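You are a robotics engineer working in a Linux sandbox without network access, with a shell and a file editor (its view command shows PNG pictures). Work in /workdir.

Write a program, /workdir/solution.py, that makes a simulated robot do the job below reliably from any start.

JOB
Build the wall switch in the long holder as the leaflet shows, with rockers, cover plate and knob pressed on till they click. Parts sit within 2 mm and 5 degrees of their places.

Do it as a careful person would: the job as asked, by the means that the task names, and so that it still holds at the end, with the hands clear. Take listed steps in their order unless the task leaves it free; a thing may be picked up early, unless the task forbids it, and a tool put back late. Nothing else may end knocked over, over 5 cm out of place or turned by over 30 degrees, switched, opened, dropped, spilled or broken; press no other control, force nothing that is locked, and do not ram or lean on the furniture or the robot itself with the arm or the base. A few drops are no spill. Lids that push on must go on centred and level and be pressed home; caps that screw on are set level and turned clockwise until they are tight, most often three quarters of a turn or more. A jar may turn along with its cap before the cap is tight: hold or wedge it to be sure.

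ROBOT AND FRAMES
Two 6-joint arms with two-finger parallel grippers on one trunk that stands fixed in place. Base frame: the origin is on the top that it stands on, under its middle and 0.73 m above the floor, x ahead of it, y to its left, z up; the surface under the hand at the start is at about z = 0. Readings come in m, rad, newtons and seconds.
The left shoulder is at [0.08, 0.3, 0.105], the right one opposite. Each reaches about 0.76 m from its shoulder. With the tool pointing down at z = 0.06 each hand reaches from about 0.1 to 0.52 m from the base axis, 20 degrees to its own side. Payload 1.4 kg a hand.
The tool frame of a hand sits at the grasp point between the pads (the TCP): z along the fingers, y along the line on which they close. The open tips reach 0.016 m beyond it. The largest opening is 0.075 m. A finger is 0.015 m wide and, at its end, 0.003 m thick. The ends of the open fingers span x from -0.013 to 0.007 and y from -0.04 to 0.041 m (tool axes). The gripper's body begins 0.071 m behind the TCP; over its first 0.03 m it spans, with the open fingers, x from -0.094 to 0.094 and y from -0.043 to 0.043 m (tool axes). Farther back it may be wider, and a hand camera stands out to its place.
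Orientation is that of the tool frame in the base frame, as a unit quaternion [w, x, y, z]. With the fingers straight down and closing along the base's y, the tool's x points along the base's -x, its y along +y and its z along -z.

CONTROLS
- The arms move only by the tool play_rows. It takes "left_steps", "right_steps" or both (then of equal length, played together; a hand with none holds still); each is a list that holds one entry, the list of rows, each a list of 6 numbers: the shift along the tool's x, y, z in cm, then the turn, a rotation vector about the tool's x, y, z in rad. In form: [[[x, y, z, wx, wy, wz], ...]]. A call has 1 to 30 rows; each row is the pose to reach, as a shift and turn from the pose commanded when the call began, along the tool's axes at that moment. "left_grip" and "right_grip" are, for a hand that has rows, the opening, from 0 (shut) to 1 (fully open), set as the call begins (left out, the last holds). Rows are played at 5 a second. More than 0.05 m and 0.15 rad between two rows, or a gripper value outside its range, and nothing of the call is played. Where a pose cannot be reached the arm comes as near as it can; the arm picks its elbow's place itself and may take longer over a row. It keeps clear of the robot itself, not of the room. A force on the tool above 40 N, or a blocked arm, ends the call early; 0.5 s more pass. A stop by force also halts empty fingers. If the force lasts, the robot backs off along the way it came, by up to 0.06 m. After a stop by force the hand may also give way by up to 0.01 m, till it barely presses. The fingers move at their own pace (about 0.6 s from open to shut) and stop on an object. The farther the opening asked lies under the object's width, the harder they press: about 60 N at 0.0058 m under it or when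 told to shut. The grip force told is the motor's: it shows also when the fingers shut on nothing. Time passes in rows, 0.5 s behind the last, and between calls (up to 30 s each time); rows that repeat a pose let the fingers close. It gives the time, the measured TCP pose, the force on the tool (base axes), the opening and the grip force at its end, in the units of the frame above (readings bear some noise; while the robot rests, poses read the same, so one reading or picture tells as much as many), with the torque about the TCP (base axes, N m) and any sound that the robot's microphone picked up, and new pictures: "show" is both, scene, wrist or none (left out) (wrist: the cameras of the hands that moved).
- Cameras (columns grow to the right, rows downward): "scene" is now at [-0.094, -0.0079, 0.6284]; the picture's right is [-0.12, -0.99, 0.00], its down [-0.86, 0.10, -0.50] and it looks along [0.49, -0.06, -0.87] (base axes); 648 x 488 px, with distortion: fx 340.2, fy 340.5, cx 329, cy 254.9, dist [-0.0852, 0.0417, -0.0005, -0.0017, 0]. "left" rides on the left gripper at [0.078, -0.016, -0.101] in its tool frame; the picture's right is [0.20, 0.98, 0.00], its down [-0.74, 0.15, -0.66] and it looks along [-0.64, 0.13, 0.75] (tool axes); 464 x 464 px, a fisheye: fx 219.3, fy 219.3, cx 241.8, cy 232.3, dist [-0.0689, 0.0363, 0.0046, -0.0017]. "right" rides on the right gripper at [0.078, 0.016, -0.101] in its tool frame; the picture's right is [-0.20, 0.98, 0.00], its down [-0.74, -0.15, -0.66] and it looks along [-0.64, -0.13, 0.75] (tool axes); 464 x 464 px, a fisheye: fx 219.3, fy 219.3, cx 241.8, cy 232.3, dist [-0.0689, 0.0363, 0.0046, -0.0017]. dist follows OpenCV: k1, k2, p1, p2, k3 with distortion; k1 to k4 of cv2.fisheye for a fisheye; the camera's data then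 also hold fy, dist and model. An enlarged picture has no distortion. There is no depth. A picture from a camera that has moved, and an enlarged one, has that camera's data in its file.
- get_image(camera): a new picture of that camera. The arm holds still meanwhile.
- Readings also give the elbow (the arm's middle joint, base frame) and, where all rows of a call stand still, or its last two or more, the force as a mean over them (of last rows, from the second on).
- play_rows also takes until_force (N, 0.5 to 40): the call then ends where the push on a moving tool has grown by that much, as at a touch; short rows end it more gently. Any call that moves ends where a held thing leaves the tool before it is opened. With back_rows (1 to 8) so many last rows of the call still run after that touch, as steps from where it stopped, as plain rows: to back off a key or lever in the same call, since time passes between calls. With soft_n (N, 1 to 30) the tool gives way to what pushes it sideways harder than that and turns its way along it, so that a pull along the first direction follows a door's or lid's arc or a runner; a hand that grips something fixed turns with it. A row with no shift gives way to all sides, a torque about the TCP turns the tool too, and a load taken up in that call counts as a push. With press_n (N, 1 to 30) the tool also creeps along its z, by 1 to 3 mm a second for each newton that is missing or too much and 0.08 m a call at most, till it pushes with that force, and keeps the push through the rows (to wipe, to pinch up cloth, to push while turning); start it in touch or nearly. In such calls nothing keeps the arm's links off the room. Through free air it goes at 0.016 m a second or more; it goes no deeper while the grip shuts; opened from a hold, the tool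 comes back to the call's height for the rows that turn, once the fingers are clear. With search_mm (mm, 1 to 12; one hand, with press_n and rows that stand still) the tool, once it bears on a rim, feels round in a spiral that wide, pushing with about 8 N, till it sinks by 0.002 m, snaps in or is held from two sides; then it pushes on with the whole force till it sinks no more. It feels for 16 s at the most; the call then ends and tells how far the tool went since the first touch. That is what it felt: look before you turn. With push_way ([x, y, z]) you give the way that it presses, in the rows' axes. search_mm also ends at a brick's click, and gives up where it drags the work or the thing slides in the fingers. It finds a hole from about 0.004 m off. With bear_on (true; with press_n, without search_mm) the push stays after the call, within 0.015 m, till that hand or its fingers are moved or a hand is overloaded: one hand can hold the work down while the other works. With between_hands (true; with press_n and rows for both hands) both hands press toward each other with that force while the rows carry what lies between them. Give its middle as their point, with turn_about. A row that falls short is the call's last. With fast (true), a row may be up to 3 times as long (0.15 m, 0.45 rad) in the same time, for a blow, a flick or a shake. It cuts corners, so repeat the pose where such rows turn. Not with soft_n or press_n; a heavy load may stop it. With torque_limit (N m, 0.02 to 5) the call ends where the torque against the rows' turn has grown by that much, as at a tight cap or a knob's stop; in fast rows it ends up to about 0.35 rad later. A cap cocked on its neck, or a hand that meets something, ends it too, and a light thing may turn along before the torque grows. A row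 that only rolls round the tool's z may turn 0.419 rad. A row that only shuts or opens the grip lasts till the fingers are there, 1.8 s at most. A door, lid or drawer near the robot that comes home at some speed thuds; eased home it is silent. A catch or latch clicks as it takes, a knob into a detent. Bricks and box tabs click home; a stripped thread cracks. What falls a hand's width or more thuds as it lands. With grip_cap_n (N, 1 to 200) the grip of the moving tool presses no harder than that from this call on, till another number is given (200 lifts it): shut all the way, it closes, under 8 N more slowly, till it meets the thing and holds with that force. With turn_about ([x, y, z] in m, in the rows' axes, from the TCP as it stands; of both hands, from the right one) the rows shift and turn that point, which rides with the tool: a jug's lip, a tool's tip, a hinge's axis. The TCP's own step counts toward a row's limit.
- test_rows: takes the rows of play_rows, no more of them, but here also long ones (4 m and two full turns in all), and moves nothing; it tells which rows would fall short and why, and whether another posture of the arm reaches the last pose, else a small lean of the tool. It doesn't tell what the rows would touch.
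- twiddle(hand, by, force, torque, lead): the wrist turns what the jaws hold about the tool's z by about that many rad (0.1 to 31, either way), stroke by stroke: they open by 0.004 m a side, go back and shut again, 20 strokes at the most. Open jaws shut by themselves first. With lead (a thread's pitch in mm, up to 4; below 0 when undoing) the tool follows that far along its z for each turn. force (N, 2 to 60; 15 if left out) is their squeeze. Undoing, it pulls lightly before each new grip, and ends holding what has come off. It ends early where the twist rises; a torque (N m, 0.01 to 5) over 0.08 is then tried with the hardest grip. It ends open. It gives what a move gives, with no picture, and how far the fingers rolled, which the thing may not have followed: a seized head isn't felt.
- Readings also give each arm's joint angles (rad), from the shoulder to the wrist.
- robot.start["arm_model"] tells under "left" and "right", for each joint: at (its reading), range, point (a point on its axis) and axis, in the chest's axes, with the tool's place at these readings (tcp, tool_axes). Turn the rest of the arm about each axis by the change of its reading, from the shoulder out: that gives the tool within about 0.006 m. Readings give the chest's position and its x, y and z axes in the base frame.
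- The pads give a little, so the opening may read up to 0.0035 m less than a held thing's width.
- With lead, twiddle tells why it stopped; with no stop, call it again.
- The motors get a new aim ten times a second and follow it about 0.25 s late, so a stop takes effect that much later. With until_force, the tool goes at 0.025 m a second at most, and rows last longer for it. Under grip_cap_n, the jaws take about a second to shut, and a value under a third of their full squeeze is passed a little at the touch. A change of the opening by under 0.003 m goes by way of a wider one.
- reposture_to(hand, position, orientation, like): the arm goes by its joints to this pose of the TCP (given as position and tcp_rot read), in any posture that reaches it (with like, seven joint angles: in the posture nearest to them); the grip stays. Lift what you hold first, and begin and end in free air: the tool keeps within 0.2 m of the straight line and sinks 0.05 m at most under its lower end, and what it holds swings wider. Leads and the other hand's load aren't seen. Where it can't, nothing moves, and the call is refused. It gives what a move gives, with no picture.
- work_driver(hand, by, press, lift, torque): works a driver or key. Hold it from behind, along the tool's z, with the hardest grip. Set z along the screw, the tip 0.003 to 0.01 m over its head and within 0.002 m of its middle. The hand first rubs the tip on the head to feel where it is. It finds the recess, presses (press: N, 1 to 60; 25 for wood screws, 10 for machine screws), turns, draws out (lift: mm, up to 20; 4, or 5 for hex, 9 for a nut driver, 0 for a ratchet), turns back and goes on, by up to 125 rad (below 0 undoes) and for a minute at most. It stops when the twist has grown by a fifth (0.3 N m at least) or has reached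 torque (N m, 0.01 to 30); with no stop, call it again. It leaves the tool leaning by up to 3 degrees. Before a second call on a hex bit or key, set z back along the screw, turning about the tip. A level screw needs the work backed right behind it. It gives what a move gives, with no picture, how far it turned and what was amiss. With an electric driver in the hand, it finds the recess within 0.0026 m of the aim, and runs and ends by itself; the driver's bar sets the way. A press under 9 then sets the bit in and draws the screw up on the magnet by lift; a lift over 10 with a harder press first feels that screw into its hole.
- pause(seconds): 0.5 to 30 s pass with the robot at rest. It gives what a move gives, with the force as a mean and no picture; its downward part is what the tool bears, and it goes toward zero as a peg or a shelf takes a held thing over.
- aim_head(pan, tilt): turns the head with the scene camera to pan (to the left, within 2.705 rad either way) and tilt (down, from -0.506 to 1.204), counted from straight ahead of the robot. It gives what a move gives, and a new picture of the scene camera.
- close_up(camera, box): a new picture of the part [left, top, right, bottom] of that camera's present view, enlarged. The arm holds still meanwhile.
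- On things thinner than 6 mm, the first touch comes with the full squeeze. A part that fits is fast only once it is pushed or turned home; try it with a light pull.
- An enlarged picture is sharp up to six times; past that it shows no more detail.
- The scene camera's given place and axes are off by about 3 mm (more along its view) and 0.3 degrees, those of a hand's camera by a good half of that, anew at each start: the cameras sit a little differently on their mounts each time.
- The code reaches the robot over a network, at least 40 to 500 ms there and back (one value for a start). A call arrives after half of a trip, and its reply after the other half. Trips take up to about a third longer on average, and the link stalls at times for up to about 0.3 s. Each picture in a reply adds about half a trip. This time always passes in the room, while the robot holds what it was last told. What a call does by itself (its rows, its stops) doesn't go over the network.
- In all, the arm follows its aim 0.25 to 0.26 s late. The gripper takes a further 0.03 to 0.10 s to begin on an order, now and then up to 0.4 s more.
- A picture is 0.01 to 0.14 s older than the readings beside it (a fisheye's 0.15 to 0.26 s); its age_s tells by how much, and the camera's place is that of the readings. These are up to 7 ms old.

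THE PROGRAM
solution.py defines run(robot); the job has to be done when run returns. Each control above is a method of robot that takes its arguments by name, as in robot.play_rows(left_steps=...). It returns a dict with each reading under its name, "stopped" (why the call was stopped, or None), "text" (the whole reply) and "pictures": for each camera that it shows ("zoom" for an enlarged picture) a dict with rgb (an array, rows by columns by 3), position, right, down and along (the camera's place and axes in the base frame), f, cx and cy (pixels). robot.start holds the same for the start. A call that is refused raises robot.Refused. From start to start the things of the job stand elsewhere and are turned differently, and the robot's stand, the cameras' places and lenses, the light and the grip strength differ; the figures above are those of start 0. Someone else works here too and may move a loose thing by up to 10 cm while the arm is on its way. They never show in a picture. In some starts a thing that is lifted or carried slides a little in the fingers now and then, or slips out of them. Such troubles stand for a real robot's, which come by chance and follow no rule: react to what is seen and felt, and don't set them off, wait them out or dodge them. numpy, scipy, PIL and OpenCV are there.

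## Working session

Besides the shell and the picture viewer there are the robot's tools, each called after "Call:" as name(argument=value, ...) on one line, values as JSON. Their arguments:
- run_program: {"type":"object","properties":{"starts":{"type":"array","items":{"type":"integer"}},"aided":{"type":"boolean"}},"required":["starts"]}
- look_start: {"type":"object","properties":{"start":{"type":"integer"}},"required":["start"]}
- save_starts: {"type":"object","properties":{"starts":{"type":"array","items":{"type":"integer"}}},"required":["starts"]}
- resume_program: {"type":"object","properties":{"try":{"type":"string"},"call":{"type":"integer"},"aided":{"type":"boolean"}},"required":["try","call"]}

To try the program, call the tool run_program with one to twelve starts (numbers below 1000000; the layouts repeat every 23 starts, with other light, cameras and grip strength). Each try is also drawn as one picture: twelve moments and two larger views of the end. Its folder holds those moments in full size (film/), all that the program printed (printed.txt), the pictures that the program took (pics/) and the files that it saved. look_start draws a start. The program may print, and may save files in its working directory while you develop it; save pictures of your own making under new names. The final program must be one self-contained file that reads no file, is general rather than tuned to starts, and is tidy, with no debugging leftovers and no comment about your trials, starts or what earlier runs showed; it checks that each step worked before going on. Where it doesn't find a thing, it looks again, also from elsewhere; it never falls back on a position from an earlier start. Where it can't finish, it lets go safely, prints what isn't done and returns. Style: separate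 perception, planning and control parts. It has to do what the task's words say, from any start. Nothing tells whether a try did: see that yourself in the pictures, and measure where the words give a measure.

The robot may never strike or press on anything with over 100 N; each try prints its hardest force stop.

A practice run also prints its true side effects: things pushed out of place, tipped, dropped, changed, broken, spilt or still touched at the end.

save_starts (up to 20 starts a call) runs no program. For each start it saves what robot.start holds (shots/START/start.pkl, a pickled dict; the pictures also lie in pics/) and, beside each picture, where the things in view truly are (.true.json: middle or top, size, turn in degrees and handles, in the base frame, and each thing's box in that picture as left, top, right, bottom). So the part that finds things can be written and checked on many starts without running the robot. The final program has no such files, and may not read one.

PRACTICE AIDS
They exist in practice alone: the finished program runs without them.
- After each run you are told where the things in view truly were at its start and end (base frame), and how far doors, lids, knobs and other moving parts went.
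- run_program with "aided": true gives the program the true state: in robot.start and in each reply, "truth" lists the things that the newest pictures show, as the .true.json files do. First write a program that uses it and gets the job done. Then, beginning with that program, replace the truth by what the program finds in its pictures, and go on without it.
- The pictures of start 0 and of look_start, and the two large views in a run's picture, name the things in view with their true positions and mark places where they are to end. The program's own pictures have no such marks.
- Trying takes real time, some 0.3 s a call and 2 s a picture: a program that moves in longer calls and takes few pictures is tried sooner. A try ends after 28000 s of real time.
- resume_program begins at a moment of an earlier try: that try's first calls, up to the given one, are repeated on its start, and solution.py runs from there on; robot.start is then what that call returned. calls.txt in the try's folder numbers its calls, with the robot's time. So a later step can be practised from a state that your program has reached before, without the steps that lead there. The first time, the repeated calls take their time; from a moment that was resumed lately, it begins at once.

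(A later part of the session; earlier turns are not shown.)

Call:
run_program(starts=[3,6,49,52], aided=true)

```text
start 3: the program crashed; ended at 175 s after 96 calls; force stops 0; side effects: none; picture: runs/019_start3/film.png
truly, at the start (base frame, m): switch frame middle [0.164, 0.203, 0.006], turned -4.0 degrees; switch body middle [0.216, -0.01, 0.01], turned 139.0 degrees; contact slider middle [0.289, -0.183, 0.006], turned 8.0 degrees; switch body middle [0.443, -0.326, 0.01], turned -152.0 degrees; contact slider middle [0.213, -0.158, 0.006], turned 158.0 degrees; switch body middle [0.16, -0.223, 0.01], turned 173.0 degrees; contact slider middle [0.348, -0.145, 0.006], turned 170.0 degrees; dimmer module middle [0.419, -0.106, 0.015], turned -8.0 degrees; red rocker middle [0.09, -0.096, 0.006], turned 174.0 degrees; white rocker middle [0.177, 0.104, 0.006], turned -116.0 degrees; white rocker middle [0.421, 0.048, 0.006], turned 179.0 degrees; cover plate middle [0.356, 0.194, 0.004], turned -132.0 degrees; dimmer knob middle [0.236, -0.201, 0.008], turned -78.0 degrees; contact deck middle [0.37, -0.47, 0.008], turned -85.0 degrees; contact deck middle [0.465, -0.47, 0.008], turned -96.0 degrees; contact deck middle [0.275, -0.47, 0.008], turned -93.0 degrees
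truly, at the end (base frame, m): switch frame middle [0.164, 0.203, 0.006], turned -4.0 degrees; switch body middle [0.216, -0.01, 0.01], turned 139.0 degrees; contact slider middle [0.257, -0.155, 0.007], turned 13.0 degrees; switch body middle [0.443, -0.326, 0.01], turned -152.0 degrees; contact slider middle [0.213, -0.158, 0.006], turned 158.0 degrees; switch body middle [0.16, -0.223, 0.01], turned 173.0 degrees; contact slider middle [0.348, -0.145, 0.006], turned 170.0 degrees; dimmer module middle [0.234, -0.057, 0.014], turned -168.0 degrees; red rocker middle [0.09, -0.096, 0.006], turned 174.0 degrees; white rocker middle [0.236, 0.08, 0.006], turned -116.0 degrees; white rocker middle [0.421, 0.048, 0.006], turned 179.0 degrees; cover plate middle [0.356, 0.194, 0.004], turned -132.0 degrees; dimmer knob middle [0.161, -0.03, 0.008], turned -77.0 degrees; contact deck middle [0.275, -0.47, 0.008], turned -93.0 degrees; rear plate middle [0.275, -0.59, 0.041], turned -86.0 degrees; contact deck middle [0.37, -0.47, 0.008], turned -85.0 degrees
^^^^^^
  File "solution.py", line 1699, in scan_from_hand
    bench.note(find_parts(view, [way for kind in kinds for way in stances(kind)], middle, 0.15, arm.screens()))
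               ~~~~~~~~~~^^^^^^^^^^^^^^^^^^^^^^^^^^^^^^^^^^^^^^^^^^^^^^^^^^^^^^^^^^^^^^^^^^^^^^^^^^^^^^^^^^^^^
  File "hooks.py", line 49, in find_parts
    dump(view); log('   find',[brief(p) for p in r][:6]); return r
                               ~~~~~^^^
  File "hooks.py", line 51, in brief
    def brief(p): return f"{p.kind.name.split()[-1] if 'rocker' not in p.kind.name else p.kind.upright.name[:3]}{st(p.kind)} {p.pose[0,3]*1000:.0f},{p.pose[1,3]*1000:.0f}{',%.0f'%(yaw_of(p.pose)/DEG) if p.kind.righted else ''}{' z%.0f'%(p.pose[2,3]*1000) if p.pose[2,3]>.002 else ''} {p.support:.2f}"
                                                                                                                 ~~^^^^^^^^
  File "hooks.py", line 50, in st
    def st(k): return ('','/side','/inv','/end')[stances(k.upright).index(k)]
                                                 ~~~~~~~~~~~~~~~~~~~~~~~~^^^
ValueError: Kind(name='tipped contact slider', shape=<<run_path>.Group object at 0x7fe8bd096b30>, size_mm=(np.float64(28.0), np.float64(11.0), np.float64(13.000000000000004)), face_mm=np.float64(13.000000000000004), patch_mm=(0, np.float64(8.4), 0, np.float64(3.3)), tint=Tint(red=(-0.08, 0.7), warmth=(-0.05, 3), green=(0, 300)), tips_mm=2.5, entry_mm=0.0, clicks=False, round=False, righted=Kind(name='tipped contact slider', shape=<<run_path>.Group object at 0x7fe8bc338b50>, size_mm=(np.float64(11.0), np.float64(13.000000000000002), np.float64(28.0)), face_mm=np.float64(28.0), patch_mm=(0, np.float64(3.3), 0, np.float64(3.9000000000000004)), tint=Tint(red=(-0.08, 0.7), warmth=(-0.05, 3), green=(0, 300)), tips_mm=np.float64(9.0), entry_mm=0.0, clicks=False, round=False, righted=Kind(name='contact slider', shape=<<run_path>.Shape object at 0x7fe8bd0c9810>, size_mm=(13, 28, 11), face_mm=10.4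, patch_mm=(0, 2, 0, 4.5), tint=Tint(red=(-0.08, 0.7), warmth=(-0.05, 3), green=(0, 300)), tips_mm=5.5, entry_mm=5, clicks=False, round=False, righted=None, righted_axes=None), righted_axes=array([[ 0.  , -0.  ,  1.  , -0.01],
       [ 1.  ,  0.  ,  0.  ,  0.  ],
       [-0.  ,  1.  ,  0.  ,  0.01],
       [ 0.  ,  0.  ,  0.  ,  1.  ]])), righted_axes=array([[ 0.  , -0.  ,  1.  , -0.01],
       [ 1.  ,  0.  ,  0.  ,  0.  ],
       [-0.  ,  1.  ,  0.  ,  0.01],
       [ 0.  ,  0.  ,  0.  ,  1.  ]])) is not in list

start 6: the program crashed; ended at 195 s after 84 calls; force stops 0; side effects: none; picture: runs/019_start6/film.png
truly, at the start (base frame, m): switch frame middle [0.214, 0.241, 0.006], turned 166.0 degrees; switch body middle [0.344, -0.118, 0.01], turned -155.0 degrees; contact slider middle [0.362, 0.238, 0.006], turned 163.0 degrees; switch body middle [0.066, -0.098, 0.01], turned -158.0 degrees; contact slider middle [0.426, 0.03, 0.006], turned -6.0 degrees; switch body middle [0.255, -0.198, 0.01], turned 117.0 degrees; contact slider middle [0.206, -0.12, 0.006], turned 2.0 degrees; dimmer module middle [0.421, -0.111, 0.015], turned -118.0 degrees; red rocker middle [0.275, -0.099, 0.006], turned 140.0 degrees; white rocker middle [0.418, 0.206, 0.006], turned 170.0 degrees; white rocker middle [0.202, 0.101, 0.006], turned 10.0 degrees; cover plate middle [0.414, 0.419, 0.004], turned -46.0 degrees; dimmer knob middle [0.245, -0.273, 0.008], turned -172.0 degrees; contact deck middle [0.37, -0.37, 0.008], turned -85.0 degrees; contact deck middle [0.465, -0.37, 0.008], turned -96.0 degrees; contact deck middle [0.275, -0.37, 0.008], turned -93.0 degrees
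truly, at the end (base frame, m): switch frame middle [0.214, 0.241, 0.006], turned 166.0 degrees; switch body middle [0.344, -0.118, 0.01], turned -155.0 degrees; contact slider middle [0.362, 0.238, 0.006], turned 163.0 degrees; switch body middle [0.066, -0.098, 0.01], turned -158.0 degrees; contact slider middle [0.426, 0.03, 0.006], turned -6.0 degrees; switch body middle [0.255, -0.198, 0.01], turned 117.0 degrees; contact slider middle [0.206, -0.12, 0.006], turned 2.0 degrees; dimmer module middle [0.421, -0.111, 0.015], turned -118.0 degrees; red rocker middle [0.275, -0.099, 0.006], turned 140.0 degrees; white rocker middle [0.418, 0.206, 0.006], turned 170.0 degrees; white rocker middle [0.202, 0.101, 0.006], turned 10.0 degrees; cover plate middle [0.414, 0.419, 0.004], turned -46.0 degrees; dimmer knob middle [0.227, -0.003, 0.01], turned 149.0 degrees; rear plate middle [0.275, -0.49, 0.041], turned -86.0 degrees; contact deck middle [0.275, -0.37, 0.008], turned -93.0 degrees; front plate middle [0.37, -0.49, 0.009], turned -95.0 degrees
ose)/DEG) if p.kind.righted else ''}{' z%.0f'%(p.pose[2,3]*1000) if p.pose[2,3]>.002 else ''} {p.support:.2f}"
                                                                                                                 ~~^^^^^^^^
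  File "hooks.py", line 50, in st
    def st(k): return ('','/side','/inv','/end')[stances(k.upright).index(k)]
                                                 ~~~~~~~~~~~~~~~~~~~~~~~~^^^
ValueError: Kind(name='tipped dimmer knob', shape=<<run_path>.Group object at 0x7f3b581cdda0>, size_mm=(np.float64(15.3), np.float64(20.5), np.float64(21.000000000000004)), face_mm=np.float64(13.500000000000002), patch_mm=(0, np.float64(4.59), 0, np.float64(6.1499999999999995)), tint=Tint(red=(-0.25, 0.35), warmth=(-0.5, 0.7), green=(0, 150)), tips_mm=np.float64(5.500000000000002), entry_mm=0.0, clicks=False, round=False, righted=Kind(name='tipped dimmer knob', shape=<<run_path>.Group object at 0x7f3b581be3f0>, size_mm=(np.float64(21.000000000000004), np.float64(20.5), np.float64(15.3)), face_mm=np.float64(15.3), patch_mm=(0, np.float64(6.300000000000001), 0, np.float64(6.1499999999999995)), tint=Tint(red=(-0.25, 0.35), warmth=(-0.5, 0.7), green=(0, 150)), tips_mm=np.float64(2.6500000000000004), entry_mm=0.0, clicks=False, round=True, righted=Kind(name='tipped dimmer knob', shape=<<run_path>.Group object at 0x7f3b58302150>, size_mm=(np.float64(15.3), np.float64(20.5), np.float64(21.000000000000004)), face_mm=np.float64(13.500000000000002), patch_mm=(0, np.float64(4.59), 0, np.float64(6.1499999999999995)), tint=Tint(red=(-0.25, 0.35), warmth=(-0.5, 0.7), green=(0, 150)), tips_mm=np.float64(5.500000000000002), entry_mm=0.0, clicks=False, round=False, righted=Kind(name='dimmer knob', shape=<<run_path>.Shape object at 0x7f3b584005a0>, size_mm=(21, 20.5, 15.3), face_mm=13, patch_mm=(6.2, 6.8, 6.2, 6.8), tint=Tint(red=(-0.25, 0.35), warmth=(-0.5, 0.7), green=(0, 150)), tips_mm=4, entry_mm=9, clicks=True, round=True, righted=None, righted_axes=None), righted_axes=array([[ 0.  ,  0.  ,  1.  ,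 -0.01],
       [ 0.  ,  1.  ,  0.  ,  0.  ],
       [-1.  ,  0.  ,  0.  ,  0.01],
       [ 0.  ,  0.  ,  0.  ,  1.  ]])), righted_axes=array([[ 0.  ,  0.  ,  1.  , -0.01],
       [ 0.  ,  1.  ,  0.  ,  0.  ],
       [-1.  ,  0.  ,  0.  ,  0.01],
       [ 0.  ,  0.  ,  0.  ,  1.  ]])), righted_axes=array([[ 0.  ,  0.  ,  1.  , -0.01],
       [ 0.  ,  1.  ,  0.  ,  0.  ],
       [-1.  ,  0.  ,  0.  ,  0.01],
       [ 0.  ,  0.  ,  0.  ,  1.  ]])) is not in list

start 49: the program crashed; ended at 141 s after 72 calls; force stops 0; side effects: none; picture: runs/019_start49/film.png
truly, at the start (base frame, m): switch frame middle [0.164, 0.203, 0.006], turned -4.0 degrees; switch body middle [0.216, -0.01, 0.01], turned 139.0 degrees; contact slider middle [0.289, -0.183, 0.006], turned 8.0 degrees; switch body middle [0.443, -0.326, 0.01], turned -152.0 degrees; contact slider middle [0.213, -0.158, 0.006], turned 158.0 degrees; switch body middle [0.16, -0.223, 0.01], turned 173.0 degrees; contact slider middle [0.348, -0.145, 0.006], turned 170.0 degrees; dimmer module middle [0.419, -0.106, 0.015], turned -8.0 degrees; red rocker middle [0.09, -0.096, 0.006], turned 174.0 degrees; white rocker middle [0.177, 0.104, 0.006], turned -116.0 degrees; white rocker middle [0.421, 0.048, 0.006], turned 179.0 degrees; cover plate middle [0.356, 0.194, 0.004], turned -132.0 degrees; dimmer knob middle [0.236, -0.201, 0.008], turned -78.0 degrees; contact deck middle [0.37, -0.47, 0.008], turned -85.0 degrees; contact deck middle [0.465, -0.47, 0.008], turned -96.0 degrees; contact deck middle [0.275, -0.47, 0.008], turned -93.0 degrees
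truly, at the end (base frame, m): switch frame middle [0.164, 0.203, 0.006], turned -4.0 degrees; switch body middle [0.216, -0.01, 0.01], turned 139.0 degrees; contact slider middle [0.289, -0.183, 0.006], turned 8.0 degrees; switch body middle [0.443, -0.326, 0.01], turned -152.0 degrees; contact slider middle [0.213, -0.158, 0.006], turned 158.0 degrees; switch body middle [0.16, -0.223, 0.01], turned 173.0 degrees; contact slider middle [0.348, -0.145, 0.006], turned 170.0 degrees; dimmer module middle [0.419, -0.106, 0.015], turned -8.0 degrees; red rocker middle [0.09, -0.096, 0.006], turned 174.0 degrees; white rocker middle [0.176, -0.078, 0.006], turned -61.0 degrees; white rocker middle [0.421, 0.048, 0.006], turned 179.0 degrees; cover plate middle [0.356, 0.194, 0.004], turned -132.0 degrees; dimmer knob middle [0.236, -0.201, 0.008], turned -78.0 degrees; contact deck middle [0.275, -0.47, 0.008], turned -93.0 degrees; rear plate middle [0.275, -0.59, 0.041], turned -86.0 degrees; contact deck middle [0.37, -0.47, 0.008], turned -85.0 degrees
'tipped white rocker', shape=<<run_path>.Group object at 0x7f9d74985ad0>, size_mm=(np.float64(23.2), np.float64(40.0), np.float64(12.400000000000004)), face_mm=np.float64(12.400000000000004), patch_mm=(0, np.float64(6.96), 0, np.float64(12.0)), tint=Tint(red=(-0.15, 0.22), warmth=(-0.18, 0.5), green=(85, 300)), tips_mm=2.5, entry_mm=0.0, clicks=False, round=False, righted=Kind(name='tipped white rocker', shape=<<run_path>.Group object at 0x7f9d74984bd0>, size_mm=(np.float64(12.400000000000002), np.float64(40.0), np.float64(23.2)), face_mm=np.float64(23.2), patch_mm=(0, np.float64(3.7200000000000006), 0, np.float64(12.0)), tint=Tint(red=(-0.15, 0.22), warmth=(-0.18, 0.5), green=(85, 300)), tips_mm=np.float64(6.6), entry_mm=0.0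, clicks=False, round=False, righted=Kind(name='tipped white rocker', shape=<<run_path>.Group object at 0x7f9d5fc9e300>, size_mm=(np.float64(23.2), np.float64(40.0), np.float64(12.400000000000002)), face_mm=np.float64(12.400000000000002), patch_mm=(0, np.float64(6.96), 0, np.float64(12.0)), tint=Tint(red=(-0.15, 0.22), warmth=(-0.18, 0.5), green=(85, 300)), tips_mm=2.5, entry_mm=0.0, clicks=False, round=False, righted=Kind(name='tipped white rocker', shape=<<run_path>.Group object at 0x7f9d5fdee150>, size_mm=(np.float64(12.4), np.float64(40.0), np.float64(23.2)), face_mm=np.float64(23.2), patch_mm=(0, np.float64(3.7199999999999998), 0, np.float64(12.0)), tint=Tint(red=(-0.15, 0.22), warmth=(-0.18, 0.5), green=(85, 300)), tips_mm=np.float64(6.6), entry_mm=0.0, clicks=False, round=False, righted=Kind(name='white rocker', shape=<<run_path>.Shape object at 0x7f9d60541490>, size_mm=(23.2, 40, 12.4), face_mm=11, patch_mm=(0, 9, 3, 17), tint=Tint(red=(-0.15, 0.22), warmth=(-0.18, 0.5), green=(85, 300)), tips_mm=3, entry_mm=6, clicks=True, round=False, righted=None, righted_axes=None), righted_axes=array([[ 0.  ,  0.  ,  1.  , -0.01],
       [ 0.  ,  1.  ,  0.  ,  0.  ],
       [-1.  ,  0.  ,  0.  ,  0.01],
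       [ 0.  ,  0.  ,  0.  ,  1.  ]])), righted_axes=array([[ 0.  ,  0.  ,  1.  , -0.01],
       [ 0.  ,  1.  ,  0.  ,  0.  ],
       [-1.  ,  0.  ,  0.  ,  0.01],
       [ 0.  ,  0.  ,  0.  ,  1.  ]])), righted_axes=array([[ 0.  ,  0.  ,  1.  , -0.01],
       [ 0.  ,  1.  ,  0.  ,  0.  ],
       [-1.  ,  0.  ,  0.  ,  0.01],
       [ 0.  ,  0.  ,  0.  ,  1.  ]])), righted_axes=array([[ 0.  ,  0.  ,  1.  , -0.01],
       [ 0.  ,  1.  ,  0.  ,  0.  ],
       [-1.  ,  0.  ,  0.  ,  0.01],
       [ 0.  ,  0.  ,  0.  ,  1.  ]])) is not in list

start 52: the program crashed; ended at 77 s after 48 calls; force stops 0; side effects: none; picture: runs/019_start52/film.png
truly, at the start (base frame, m): switch frame middle [0.214, 0.241, 0.006], turned 166.0 degrees; switch body middle [0.344, -0.118, 0.01], turned -155.0 degrees; contact slider middle [0.362, 0.238, 0.006], turned 163.0 degrees; switch body middle [0.066, -0.098, 0.01], turned -158.0 degrees; contact slider middle [0.426, 0.03, 0.006], turned -6.0 degrees; switch body middle [0.255, -0.198, 0.01], turned 117.0 degrees; contact slider middle [0.206, -0.12, 0.006], turned 2.0 degrees; dimmer module middle [0.421, -0.111, 0.015], turned -118.0 degrees; red rocker middle [0.275, -0.099, 0.006], turned 140.0 degrees; white rocker middle [0.418, 0.206, 0.006], turned 170.0 degrees; white rocker middle [0.202, 0.101, 0.006], turned 10.0 degrees; cover plate middle [0.414, 0.419, 0.004], turned -46.0 degrees; dimmer knob middle [0.245, -0.273, 0.008], turned -172.0 degrees; contact deck middle [0.37, -0.37, 0.008], turned -85.0 degrees; contact deck middle [0.465, -0.37, 0.008], turned -96.0 degrees; contact deck middle [0.275, -0.37, 0.008], turned -93.0 degrees
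truly, at the end (base frame, m): switch frame middle [0.214, 0.241, 0.006], turned 166.0 degrees; switch body middle [0.344, -0.118, 0.01], turned -155.0 degrees; contact slider middle [0.204, 0.186, 0.006], turned 144.0 degrees; switch body middle [0.066, -0.098, 0.01], turned -158.0 degrees; contact slider middle [0.426, 0.03, 0.006], turned -6.0 degrees; switch body middle [0.255, -0.198, 0.01], turned 117.0 degrees; contact slider middle [0.206, -0.12, 0.006], turned 2.0 degrees; dimmer module middle [0.421, -0.111, 0.015], turned -118.0 degrees; red rocker middle [0.275, -0.099, 0.006], turned 140.0 degrees; white rocker middle [0.418, 0.206, 0.006], turned 170.0 degrees; white rocker middle [0.202, 0.101, 0.006], turned 10.0 degrees; cover plate middle [0.414, 0.419, 0.004], turned -46.0 degrees; dimmer knob middle [0.245, -0.273, 0.008], turned -172.0 degrees; rear plate middle [0.275, -0.49, 0.041], turned -86.0 degrees; contact deck middle [0.275, -0.37, 0.008], turned -93.0 degrees; front plate middle [0.37, -0.49, 0.009], turned -95.0 degrees
^^^^^
  File "solution.py", line 1699, in scan_from_hand
    bench.note(find_parts(view, [way for kind in kinds for way in stances(kind)], middle, 0.15, arm.screens()))
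               ~~~~~~~~~~^^^^^^^^^^^^^^^^^^^^^^^^^^^^^^^^^^^^^^^^^^^^^^^^^^^^^^^^^^^^^^^^^^^^^^^^^^^^^^^^^^^^^
  File "hooks.py", line 49, in find_parts
    dump(view); log('   find',[brief(p) for p in r][:6]); return r
                               ~~~~~^^^
  File "hooks.py", line 51, in brief
    def brief(p): return f"{p.kind.name.split()[-1] if 'rocker' not in p.kind.name else p.kind.upright.name[:3]}{st(p.kind)} {p.pose[0,3]*1000:.0f},{p.pose[1,3]*1000:.0f}{',%.0f'%(yaw_of(p.pose)/DEG) if p.kind.righted else ''}{' z%.0f'%(p.pose[2,3]*1000) if p.pose[2,3]>.002 else ''} {p.support:.2f}"
                                                                                                                 ~~^^^^^^^^
  File "hooks.py", line 50, in st
    def st(k): return ('','/side','/inv','/end')[stances(k.upright).index(k)]
                                                 ~~~~~~~~~~~~~~~~~~~~~~~~^^^
ValueError: Kind(name='tipped contact slider', shape=<<run_path>.Group object at 0x7fb42d93b890>, size_mm=(np.float64(28.0), np.float64(13.000000000000002), np.float64(11.0)), face_mm=np.float64(11.0), patch_mm=(0, np.float64(8.4), 0, np.float64(3.9000000000000004)), tint=Tint(red=(-0.08, 0.7), warmth=(-0.05, 3), green=(0, 300)), tips_mm=2.5, entry_mm=0.0, clicks=False, round=False, righted=Kind(name='tipped contact slider', shape=<<run_path>.Group object at 0x7fb42c8a23f0>, size_mm=(np.float64(11.0), np.float64(13.000000000000002), np.float64(28.0)), face_mm=np.float64(28.0), patch_mm=(0, np.float64(3.3), 0, np.float64(3.9000000000000004)), tint=Tint(red=(-0.08, 0.7), warmth=(-0.05, 3), green=(0, 300)), tips_mm=np.float64(9.0), entry_mm=0.0, clicks=False, round=False, righted=Kind(name='contact slider', shape=<<run_path>.Shape object at 0x7fb42d4b1810>, size_mm=(13, 28, 11), face_mm=10.4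, patch_mm=(0, 2, 0, 4.5), tint=Tint(red=(-0.08, 0.7), warmth=(-0.05, 3), green=(0, 300)), tips_mm=5.5, entry_mm=5, clicks=False, round=False, righted=None, righted_axes=None), righted_axes=array([[ 0.  , -0.  ,  1.  , -0.01],
       [ 1.  ,  0.  ,  0.  ,  0.  ],
       [-0.  ,  1.  ,  0.  ,  0.01],
       [ 0.  ,  0.  ,  0.  ,  1.  ]])), righted_axes=array([[ 0.  ,  0.  ,  1.  , -0.01],
       [ 0.  ,  1.  ,  0.  ,  0.  ],
       [-1.  ,  0.  ,  0.  ,  0.01],
       [ 0.  ,  0.  ,  0.  ,  1.  ]])) is not in list
```

```bash
cd /workdir; wc -l src/*.py dev/*.py; cat src/00_head.py src/10_geometry.py src/20_shape.py
```

```text
    28 src/00_head.py
   125 src/10_geometry.py
   117 src/20_shape.py
   164 src/25_kit.py
    66 src/27_hand.py
   218 src/30_view.py
    99 src/40_detect.py
    67 src/45_estimate.py
    81 src/50_kinematics.py
    93 src/55_steps.py
   305 src/57_plan.py
   233 src/60_arm.py
    82 src/65_scout.py
   342 src/70_fitter.py
    66 dev/base.py
     8 dev/build.py
    85 dev/calib.py
    37 dev/calib2.py
    37 dev/calibf.py
    21 dev/colours.py
    30 dev/data.py
    12 dev/ed.py
    65 dev/exp1.py
    29 dev/fitbody.py
   123 dev/hooks.py
    22 dev/lib.py
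     9 dev/mont.py
    17 dev/ov.py
    16 dev/ov2.py
    18 dev/p_pole.py
    24 dev/p_probe.py
    13 dev/p_self.py
    33 dev/p_tip.py
    27 dev/plan_all.py
    19 dev/pole2.py
    18 dev/show.py
    52 dev/sim.py
    31 dev/spy.py
    16 dev/st.py
    20 dev/stats.py
    18 dev/t1.py
    15 dev/t10.py
    29 dev/t11.py
     7 dev/t12.py
    11 dev/t2.py
    27 dev/t3.py
     8 dev/t4.py
    14 dev/t5.py
     4 dev/t6.py
    10 dev/t7.py
     8 dev/t8.py
    12 dev/t9.py
  3031 total
"""Builds the wall switch in its holder, in the order that the leaflet shows.

The file has five parts: geometry, the kit's shapes, perception, planning and control.
Every part is located by fitting its edges to camera pictures.  The arms' own readings
are a few degrees off, so each hand is steered by what its camera sees.
Lengths are in metres unless a name or a docstring says millimetres; angles are in radians.
"""
import functools
import itertools
import re
from contextlib import suppress
from dataclasses import astuple, dataclass, field, replace

import cv2
import numpy as np
from scipy import fft
from scipy.spatial import ConvexHull
from scipy.spatial.distance import cdist
from scipy.spatial.transform import Rotation

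MM = 0.001
DEG = np.pi / 180
UP = np.array([0.0, 0.0, 1.0])
HANDS = ("left", "right")


class Setback(Exception):
    """A step did not work out and may be tried again."""
# ======================================================================================
# Geometry
# ======================================================================================

def rigid(turn=(0, 0, 0), shift=(0, 0, 0)):
    """A 4 x 4 pose from a rotation (vector or matrix) and a position."""
    turn = np.asarray(turn, float)
    pose = np.eye(4)
    pose[:3, :3] = turn if turn.ndim == 2 else cv2.Rodrigues(turn)[0]
    pose[:3, 3] = shift
    return pose


def flat(x=0.0, y=0.0, z=0.0, yaw=0.0):
    """A level pose."""
    return rigid((0, 0, yaw), (x, y, z))


def inverse(pose):
    return rigid(pose[:3, :3].T, -pose[:3, :3].T @ pose[:3, 3])


def carry(pose, points):
    """Points given in a pose's axes, in the axes that the pose is given in."""
    return np.asarray(points, float) @ pose[:3, :3].T + pose[:3, 3]


def turn_of(pose):
    return Rotation.from_matrix(pose[:3, :3]).as_rotvec()


def offset_of(pose):
    """Shift and rotation vector of a pose, as six numbers."""
    return np.concatenate([pose[:3, 3], turn_of(pose)])


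def nudged(pose, offset):
    """A pose moved by six numbers along and about its own axes."""
    return pose @ rigid(offset[3:], offset[:3])


def raised(pose, height):
    return flat(z=height) @ pose


def raised_to(pose, level):
    return raised(pose, max(0.0, level - pose[2, 3]))


def yaw_of(pose):
    return np.arctan2(pose[1, 0], pose[0, 0])


def tilt_of(pose):
    return np.arccos(np.clip(pose[2, 2], -1, 1))


def apart(first, second):
    """Level distance between two poses."""
    return np.linalg.norm(first[:2, 3] - second[:2, 3])


def wrapped(angle, period=2 * np.pi):
    return (angle + period / 2) % period - period / 2


def unit(vectors):
    vectors = np.asarray(vectors, float)
    return vectors / (np.linalg.norm(vectors, axis=-1, keepdims=True) + 1e-12)


def steps_between(first, last, length, angle):
    """Evenly spaced poses after the first up to the last, no farther apart than given."""
    turn = turn_of(inverse(first) @ last)
    shift = last[:3, 3] - first[:3, 3]
    count = max(1, int(np.ceil(max(np.linalg.norm(shift) / length, np.linalg.norm(turn) / angle))))
    return [rigid(first[:3, :3] @ rigid(turn * k / count)[:3, :3], first[:3, 3] + shift * k / count)
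            for k in range(1, count + 1)]


def box_corners(low, high):
    return np.array(list(itertools.product(*zip(low, high))), float)


class Solid:
    """A convex body, kept as its corners and its bounding planes."""

    def __init__(self, corners, planes=None):
        self.corners = np.asarray(corners, float)
        if planes is None:
            planes = np.unique(ConvexHull(self.corners).equations.round(7), axis=0)
        self.planes = planes

    def moved(self, pose):
        return Solid(carry(pose, self.corners), self.planes @ inverse(pose))

    def grown(self, margin):
        return Solid(self.corners, self.planes - (0, 0, 0, margin))

    def hides(self, eye, points, margin=0.0):
        """Which of the points the body, grown by a margin, hides from the eye."""
        at_eye = self.planes[:, :3] @ eye + self.planes[:, 3] - margin
        rate = (points - eye) @ self.planes[:, :3].T
        crossing = -at_eye / np.where(np.abs(rate) < 1e-12, 1e-12, rate)
        enter = np.where(rate <= -1e-12, crossing, 0.0).max(axis=1)
        leave = np.where(rate > -1e-12, crossing, 1.0).min(axis=1)
        return np.maximum(enter, 0.0) < np.minimum(leave, 1.0)


def balls_of(points, radius):
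    """Points with a radius as a fourth column."""
    return np.insert(np.asarray(points, float).reshape(-1, 3), 3, radius, axis=1)


class Obstacles:
    """Several solids, measured against in one go."""

    def __init__(self, solids):
        self.planes = np.concatenate([solid.planes for solid in solids])
        self.starts = np.cumsum([0] + [len(solid.planes) for solid in solids[:-1]])

    def clearance(self, balls):
        """A lower bound of the least gap between the balls and the solids."""
        gaps = np.maximum.reduceat(self.planes[:, :3] @ balls[:, :3].T + self.planes[:, 3:], self.starts)
        return (gaps.min(axis=0) - balls[:, 3]).min()
# ======================================================================================
# The kit's shapes
# ======================================================================================

class Shape:
    """A thing's edges as sample points, and the solids that it fills.  Drawn in millimetres.

    A sample has a place, a direction, the normals of the two faces that meet there, the
    radius that rounds them off, a weight and, inside a pocket, the mouth it is seen through.
    """

    NO_MOUTH = (0, 0, 0, 0, 0)

    def __init__(self, pitch):
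        self.pitch = pitch
        self.rows = []
        self.solids = []
        self._table = None

    def sample(self, place, direction, first, second, radius=0.0, weight=1.0, mouth=NO_MOUTH):
        first, second = unit(first), unit(second)
        axis = np.asarray(place, float) - radius * (first + second) / (1 + first @ second)
        self.rows.append([*axis * MM, *unit(direction), *first, *second, radius * MM, weight,
                          *np.multiply(mouth, MM)])

    def line(self, start, end, first=UP, second=UP, **style):
        start, end = np.asarray(start, float), np.asarray(end, float)
        count = self.count(np.linalg.norm(end - start))
        for share in (np.arange(count) + 0.5) / count:
            self.sample(start + share * (end - start), end - start, first, second, **style)
        return self

    def count(self, length):
        return max(1, int(round(length / self.pitch)))

    def outline(self, size, z, middle=(0, 0), trim=0.5, face=1, wall=0, **style):
        """Four sides of a level rectangle; face: up or down; wall: outward, inward or none."""
        for axis, sign in itertools.product((0, 1), (-1, 1)):
            out, along = sign * np.eye(3)[axis], np.eye(3)[1 - axis]
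            centre = np.array([*middle, z]) + out * size[axis] / 2
            half = along * (size[1 - axis] / 2 - trim)
            first = face * UP if face else wall * out
            self.line(centre - half, centre + half, first, wall * out if wall else first, **style)
        return self

    def circle(self, diameter, z, middle=(0, 0), face=1, wall=0, arc=(0, 2 * np.pi), **style):
        count = self.count((arc[1] - arc[0]) * diameter / 2)
        for angle in arc[0] + (arc[1] - arc[0]) * (np.arange(count) + 0.5) / count:
            out = np.array([np.cos(angle), np.sin(angle), 0.0])
            self.sample(np.array([*middle, z]) + out * diameter / 2, np.cross(UP, out),
                        face * UP, wall * out if wall else face * UP, **style)
        return self

    def posts(self, size, low, high, corner):
        """The four upright, rounded edges of a block."""
        for sx, sy in itertools.product((-1, 1), repeat=2):
            x, y = sx * size[0] / 2, sy * size[1] / 2
            self.line((x, y, low + 0.5), (x, y, high - 0.5), (sx, 0, 0), (0, sy, 0), radius=corner)
        return self

    def fill(self, size, low, high, middle=(0, 0)):
        corners = box_corners((-size[0] / 2, -size[1] / 2, low), (size[0] / 2, size[1] / 2, high))
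        self.solids.append(Solid((corners + (*middle, 0)) * MM))
        return self

    def block(self, size, height, corner, bevel):
        self.outline(size, height, trim=corner, wall=1, radius=bevel)
        self.outline(size, 0, trim=corner, face=-1, wall=1, radius=bevel, weight=0.5)
        return self.posts(size, 0, height, corner)

    def pocket(self, size, top, floor, middle=(0, 0), bevel=0.0, floor_weight=0.3):
        mouth = (*middle, top, size[0] / 2, size[1] / 2)
        self.outline(size, top, middle, trim=1.0, wall=-1, radius=bevel)
        return self.outline(size, floor, middle, trim=1.0, face=0, wall=-1, weight=floor_weight, mouth=mouth)

    @property
    def table(self):
        if self._table is None:
            self._table = np.array(self.rows)
        return self._table

    def seen_from(self, eye):
        """Places, directions and weights of the samples; the weight is 0 where one can't be seen."""
        table = self.table
        axis, direction, first, second = (table[:, k:k + 3] for k in (0, 3, 6, 9))
        radius, weight, mouth = table[:, 12], table[:, 13], table[:, 14:]
        ray = unit(eye - axis)
        facing = ((first * ray).sum(1) > 0.02).astype(int) + ((second * ray).sum(1) > 0.02)
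        crest = unit(first + second)
        rim = unit(np.cross(direction, ray))
        rim *= np.sign((rim * crest).sum(1))[:, None]
        places = axis + radius[:, None] * np.where(facing[:, None] == 2, crest, rim)
        soft = (facing == 2) & (radius > 0.9 * MM)
        at_mouth = places + ray * ((mouth[:, 2] - places[:, 2]) / np.maximum(ray[:, 2], 1e-3))[:, None]
        sunk = (mouth[:, 3] > 0) & (np.abs(at_mouth[:, :2] - mouth[:, :2]) > mouth[:, 3:]).any(1)
        slant = np.linalg.norm(np.cross(direction, ray), axis=1)
        return places, direction, weight * slant * ((facing > 0) & ~soft & ~sunk)


class Group:
    """Several shapes at fixed poses, seen as one; they may hide each other."""

    def __init__(self, members):
        self.members = list(members)
        self.owned = [[solid.moved(pose) for solid in shape.solids] for shape, pose, _ in self.members]
        self.solids = [solid for solids in self.owned for solid in solids]

    def seen_from(self, eye):
        parts = []
        for index, (shape, pose, trust) in enumerate(self.members):
            places, directions, weights = shape.seen_from(carry(inverse(pose), eye))
            places, weights = carry(pose, places), weights * trust
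            for other, solids in enumerate(self.owned):
                for solid in solids if other != index else ():
                    weights = weights * ~solid.hides(eye, places, 0.1 * MM)
            parts.append((places, directions @ pose[:3, :3].T, weights))
        return tuple(np.concatenate(column) for column in zip(*parts))
```

```bash
cd /workdir; cat src/25_kit.py src/27_hand.py
```

```text
BAY_PITCH = 25.0


def holder_shape():
    size, top = (174.9, 95.1), 15.7
    shape = Shape(2.5).block(size, top, 5.6, 0.2).fill(size, 0, top - 5)
    shape.pocket((127.3, 54.9), top, 11)
    for sx, sy in itertools.product((-1, 1), repeat=2):
        shape.circle(6.8, top + 0.5, (sx * 79.6, sy * 40.6), weight=0.5)
    front = (0, -1, 0)
    label = [(x, -47.6, z) for x, z in ((-40.1, 3.2), (40.1, 3.2), (40.1, 11.9), (-40.1, 11.9))]
    for start, end in zip(label, label[1:] + label[:1]):
        shape.line(start, end, front, front, weight=0.5)
    return shape


def frame_shape():
    shape = Shape(2.0).block((126, 54), 12, 3.3, 0.2).fill((126, 54), 0, 12)
    for bay in range(4):
        shape.pocket((22.75, 40.75), 12, 3, ((bay - 1.5) * BAY_PITCH, 0), floor_weight=0.15)
    for side in (-1, 1):
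        shape.circle(4.2, 12, (side * 56, 0))
    return shape


def body_shape():
    shape = Shape(1.0).block((22, 40), 19, 1.5, 0.4).fill((22, 40), 0, 19)
    return shape.pocket((13.8, 28.8), 19, 14, bevel=0.45)


def dimmer_shape():
    shape = Shape(1.0).block((22, 40), 19, 1.5, 0.4).fill((22, 40), 0, 19).fill((6, 6), 19, 29)
    return shape.posts((5.9, 5.9), 19, 27.5, 2.95).circle(5.9, 28.8, wall=1, radius=1.4, weight=0.5)


def slider_shape():
    shape = Shape(0.8).block((12.9, 28), 10.4, 0.8, 0.25).fill((13, 28), 0, 10.6)
    shape.outline((6.9, 26.1), 10.5)
    for side in (-1, 1):
        shape.circle(4.9, 11, (0, side * 8.45), weight=0.5)
    return shape


def rocker_shape():
    size, half_x, half_y, crest, dip = (23.2, 40), 11.3, 19.75, 12.45, 9.25
    shape = Shape(1.0).posts(size, 0, 8, 1.0).fill(size, 0, 12)
    shape.outline(size, 0, trim=1, face=-1, wall=1, radius=0.4, weight=0.5)
    shape.line((-half_x, 0, dip), (half_x, 0, dip), weight=0.6)
    for sy in (-1, 1):
        slope = (0, sy * (dip - crest), half_y)
        shape.line((-half_x, sy * half_y, crest), (half_x, sy * half_y, crest), slope, (0, sy, 0), radius=0.2)
        for sx in (-1, 1):
            shape.line((sx * half_x, 0, dip), (sx * half_x, sy * half_y, crest), slope, (sx, 0, 0), radius=0.2)
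    return shape


def cover_shape():
    shape = Shape(2.0).block((140, 60), 7.5, 5.3, 0.6)
    for side in (-1, 1):
        shape.fill((140, 9), 0, 8, (0, side * 25.5)).fill((20, 42), 0, 8, (side * 60, 0))
    return shape.pocket((100.1, 41.9), 7.5, 0.3, bevel=0.4)


def knob_shape():
    shape = Shape(0.8).posts((21, 21), 0, 11, 10.5).fill((20, 20), 0, 15)
    shape.circle(21.2, 12.0, wall=1, radius=1.0).circle(15.0, 15.3)
    return shape.circle(20.7, 0, face=-1, wall=1, radius=0.3, weight=0.7)


def leaflet_shape():
    """The leaning board with its grid of steps; the origin is the middle of its lower edge."""
    lean = rigid((60 * DEG, 0, 0), (0, 0, 3))
    face = lean[:3, 2]
    shape = Shape(8.0)
    upright = [((x, 0), (x, 302)) for x in (-210, 210)] + [((x, 9), (x, 271)) for x in (-201, -67, 67, 201)]
    level = [((-210, y), (210, y)) for y in (0, 302)] + [((-201, y), (201, y)) for y in (95.5, 183, 271)]
    for start, end in upright + level:
        shape.line(carry(lean, (*start, 0)), carry(lean, (*end, 0)), face, face)
    profile = ((-3, 0), (-3, 6), (148, 266), (156, 266), (190, 0))
    shape.solids.append(Solid(np.array([(x, y, z) for x in (-210, 210) for y, z in profile]) * MM))
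    return shape


@dataclass(frozen=True)
class Tint:
    """The ranges of a colour: the logarithms of red over green and of red over blue, and green itself."""
    red: tuple = (-0.15, 0.22)
    warmth: tuple = (-0.3, 0.5)
    green: tuple = (0, 300)


@dataclass(frozen=True, eq=False)
class Kind:
    """A kind of part.  Its origin is the middle of its underside and it is fitted gripped across its y."""
    name: str
    shape: Shape
    size_mm: tuple
    face_mm: float          # height of the top face
    patch_mm: tuple         # (x from, x to, y from, y to): where, mirrored, the top shows its colour
    tint: Tint
    tips_mm: float = 0.0    # how high above its underside the fingertips end
    entry_mm: float = 0.0   # how far above its seat it first meets what guides it
    clicks: bool = False
    round: bool = False
    righted: object = None          # of a part that lies tipped: its kind after a quarter turn back about y
    righted_axes: object = None     # the pose of that kind's axes in this one's

    @property
    def upright(self):
        return self.righted.upright if self.righted else self

    @property
    def size(self):
        return np.array(self.size_mm) * MM

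    @property
    def radius(self):
        return np.hypot(*self.size[:2]) / 2

    @property
    def large(self):
        return self.radius > 50 * MM

    @property
    def corners(self):
        return box_corners(self.size * (-0.5, -0.5, 0), self.size * (0.5, 0.5, 1))

    def solids(self, pose):
        return [solid.moved(pose) for solid in self.shape.solids]


def tipped(kind, yaw=0.0):
    """The kind that a part is when it is turned by a yaw and then falls over by a quarter turn about y."""
    turn = rigid((0, np.pi / 2, 0)) @ flat(yaw=yaw)
    corners = carry(turn, kind.corners)
    middle = carry(turn, kind.shape.solids[0].corners.mean(axis=0))
    axes = flat(*-middle[:2], -corners[:, 2].min()) @ turn
    x, y, z = np.ptp(corners, axis=0) / MM
    return Kind(f"tipped {kind.upright.name}", Group([(kind.shape, axes, 1.0)]), (x, y, z), z / 2 + 3 if kind.round else z,
                (0, 0.3 * x, 0, 0.3 * y), kind.tint, max(2.5, z / 2 - 5),
                round=kind.upright.round and not kind.round, righted=kind, righted_axes=axes)


@functools.cache
def stances(kind):
    """The ways in which a part may come to lie: upright, on its side, upside down, on its end."""
    side = tipped(kind)
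    return [kind] if kind.large else [kind, side, tipped(side)] + ([] if kind.round else [tipped(kind, np.pi / 2)])


GREY, WHITE, DARK = Tint(), Tint(warmth=(-0.18, 0.5), green=(85, 300)), Tint((-0.25, 0.35), (-0.5, 0.7), (0, 150))
BLUE, RED = Tint((-1.5, 0.08), (-3, -0.05)), Tint((0.25, 3), (0.1, 3))
OCHRE, BRASS = Tint((-0.06, 0.45), (0.1, 1.4)), Tint((-0.08, 0.7), (-0.05, 3))

HOLDER = Kind("holder", holder_shape(), (175, 95, 16), 15.7, (0, 70, 32, 44), GREY)
FRAME = Kind("switch frame", frame_shape(), (126, 54, 12), 12, (0, 58, 22, 25.5), GREY, 6, 5)
BODY = Kind("switch body", body_shape(), (22, 40, 19), 19, (0, 9, 16, 18.5), BLUE, 11, 9)
DIMMER = Kind("dimmer module", dimmer_shape(), (22, 40, 29), 19, (0, 9, 10, 18), OCHRE, 11, 9)
SLIDER = Kind("contact slider", slider_shape(), (13, 28, 11), 10.4, (0, 2, 0, 4.5), BRASS, 5.5, 5)
RED_ROCKER = Kind("red rocker", rocker_shape(), (23.2, 40, 12.4), 11, (0, 9, 3, 17), RED, 3, 6, True)
WHITE_ROCKER = Kind("white rocker", RED_ROCKER.shape, (23.2, 40, 12.4), 11, (0, 9, 3, 17), WHITE, 3, 6, True)
COVER = Kind("cover plate", cover_shape(), (140, 60, 8), 7.5, (53, 66, 0, 26), WHITE, 1.5, 19.5, True)
KNOB = Kind("dimmer knob", knob_shape(), (21, 20.5, 15.3), 13, (6.2, 6.8, 6.2, 6.8), DARK, 4, 9, True, True)
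LEAFLET = leaflet_shape()
TIP = 16 * MM
WIDEST = 75 * MM
FINGER_FRONT = 7.3
# Along a finger, in millimetres of the tool's axes: z, x of its slanted back, its thickness.
FINGER_PROFILE = ((16, -5, 2.6), (0, -20, 6.5), (-25, -40, 15), (-43, -60, 24), (-56, -94, 30), (-72, -94, 30))


def finger_sections(opening, side):
    """The four corners of each cross-section of one finger, in the tool's axes."""
    return np.array([[(x, side * (opening / MM / 2 + out), z) for x in (FINGER_FRONT, back) for out in (0, thick)]
                     for z, back, thick in FINGER_PROFILE]) * MM


FINGER_SOLIDS = {side: [Solid(finger_sections(0, side)[rows].reshape(-1, 3)) for rows in ([0, 1], [1, 2, 3], [3, 4, 5])]
                 for side in (-1, 1)}
PALM = Solid(box_corners((-94, -55, -110), (10, 55, -66)) * MM)


def hand_solids(opening):
    return [PALM] + [solid.moved(flat(y=side * opening / 2))
                     for side, solids in FINGER_SOLIDS.items() for solid in solids]


def between_pads(hold):
    """A part's pose in the tool's axes as the pads leave it: in the middle between them, and square to them."""
    axes = hold[:3, :3].T
    across = max([*axes, *-axes], key=lambda axis: axis[1])
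    turn = rigid(np.cross(across, (0, 1, 0)))[:3, :3] @ hold[:3, :3]
    return rigid(turn, hold[:3, 3] * (1, 0, 1))


def finger_skin():
    """Points spread over the outside and the edges of a shut finger on the tool's +y side."""
    sections = finger_sections(0, 1)
    levels = np.vstack([np.linspace(low, high, count, endpoint=False)
                        for low, high, count in zip(sections, sections[1:], (4, 4, 5, 3, 1))])
    outside = np.linspace(levels[:, 1], levels[:, 3], 4).reshape(-1, 3)
    return np.vstack([outside, levels[:, 0], levels[:, 2]])


FINGER_SKIN = finger_skin()
PALM_SKIN = np.array(list(itertools.product(np.linspace(-94, 10, 5), np.linspace(-50, 50, 5), (-66, -88, -110)))) * MM
WRIST_BALLS = balls_of([(-0.044, 0, z) for z in (-0.11, -0.145, -0.18)], 0.038)


def hand_balls(opening, camera, load=()):
    """The hand, its camera and the points of a load as balls in the tool's axes."""
    finger = FINGER_SKIN + (0, opening / 2, 0)
    points = np.vstack([finger, finger * (1, -1, 1), PALM_SKIN, np.reshape(load, (-1, 3))])
    return np.vstack([balls_of(points, 0), WRIST_BALLS, balls_of(camera + (0, 0, -0.014), 0.027)])


def fingers_shape(opening):
    """The fingers' outline as the hand's own camera sees it, in the tool's axes."""
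    shape = Shape(0.6)
    front, end = (1, 0, 0), (0, 0, 1)
    for side in (-1, 1):
        def at(x, out, z):
            return x, side * (opening / MM / 2 + out), z
        inner = (0, -side, 0)
        shape.line(at(FINGER_FRONT, 0.5, 16), at(FINGER_FRONT, 2.0, 16), front, end, radius=1.5, weight=4)
        shape.line(at(FINGER_FRONT, 3.13, 14), at(FINGER_FRONT, 5.59, 0), front, (0, side, 0))
        shape.line(at(FINGER_FRONT, 6.46, -8), at(FINGER_FRONT, 11.66, -22), front, (0, side, 0.3), weight=0.5)
        shape.line(at(5, 0.23, 16), at(-3, 0.24, 16), end, inner)
        shape.line(at(-8, 0.24, 13), at(-26, 0.77, -7), (-1, 0, 1), inner, weight=0.5)
    return shape
```

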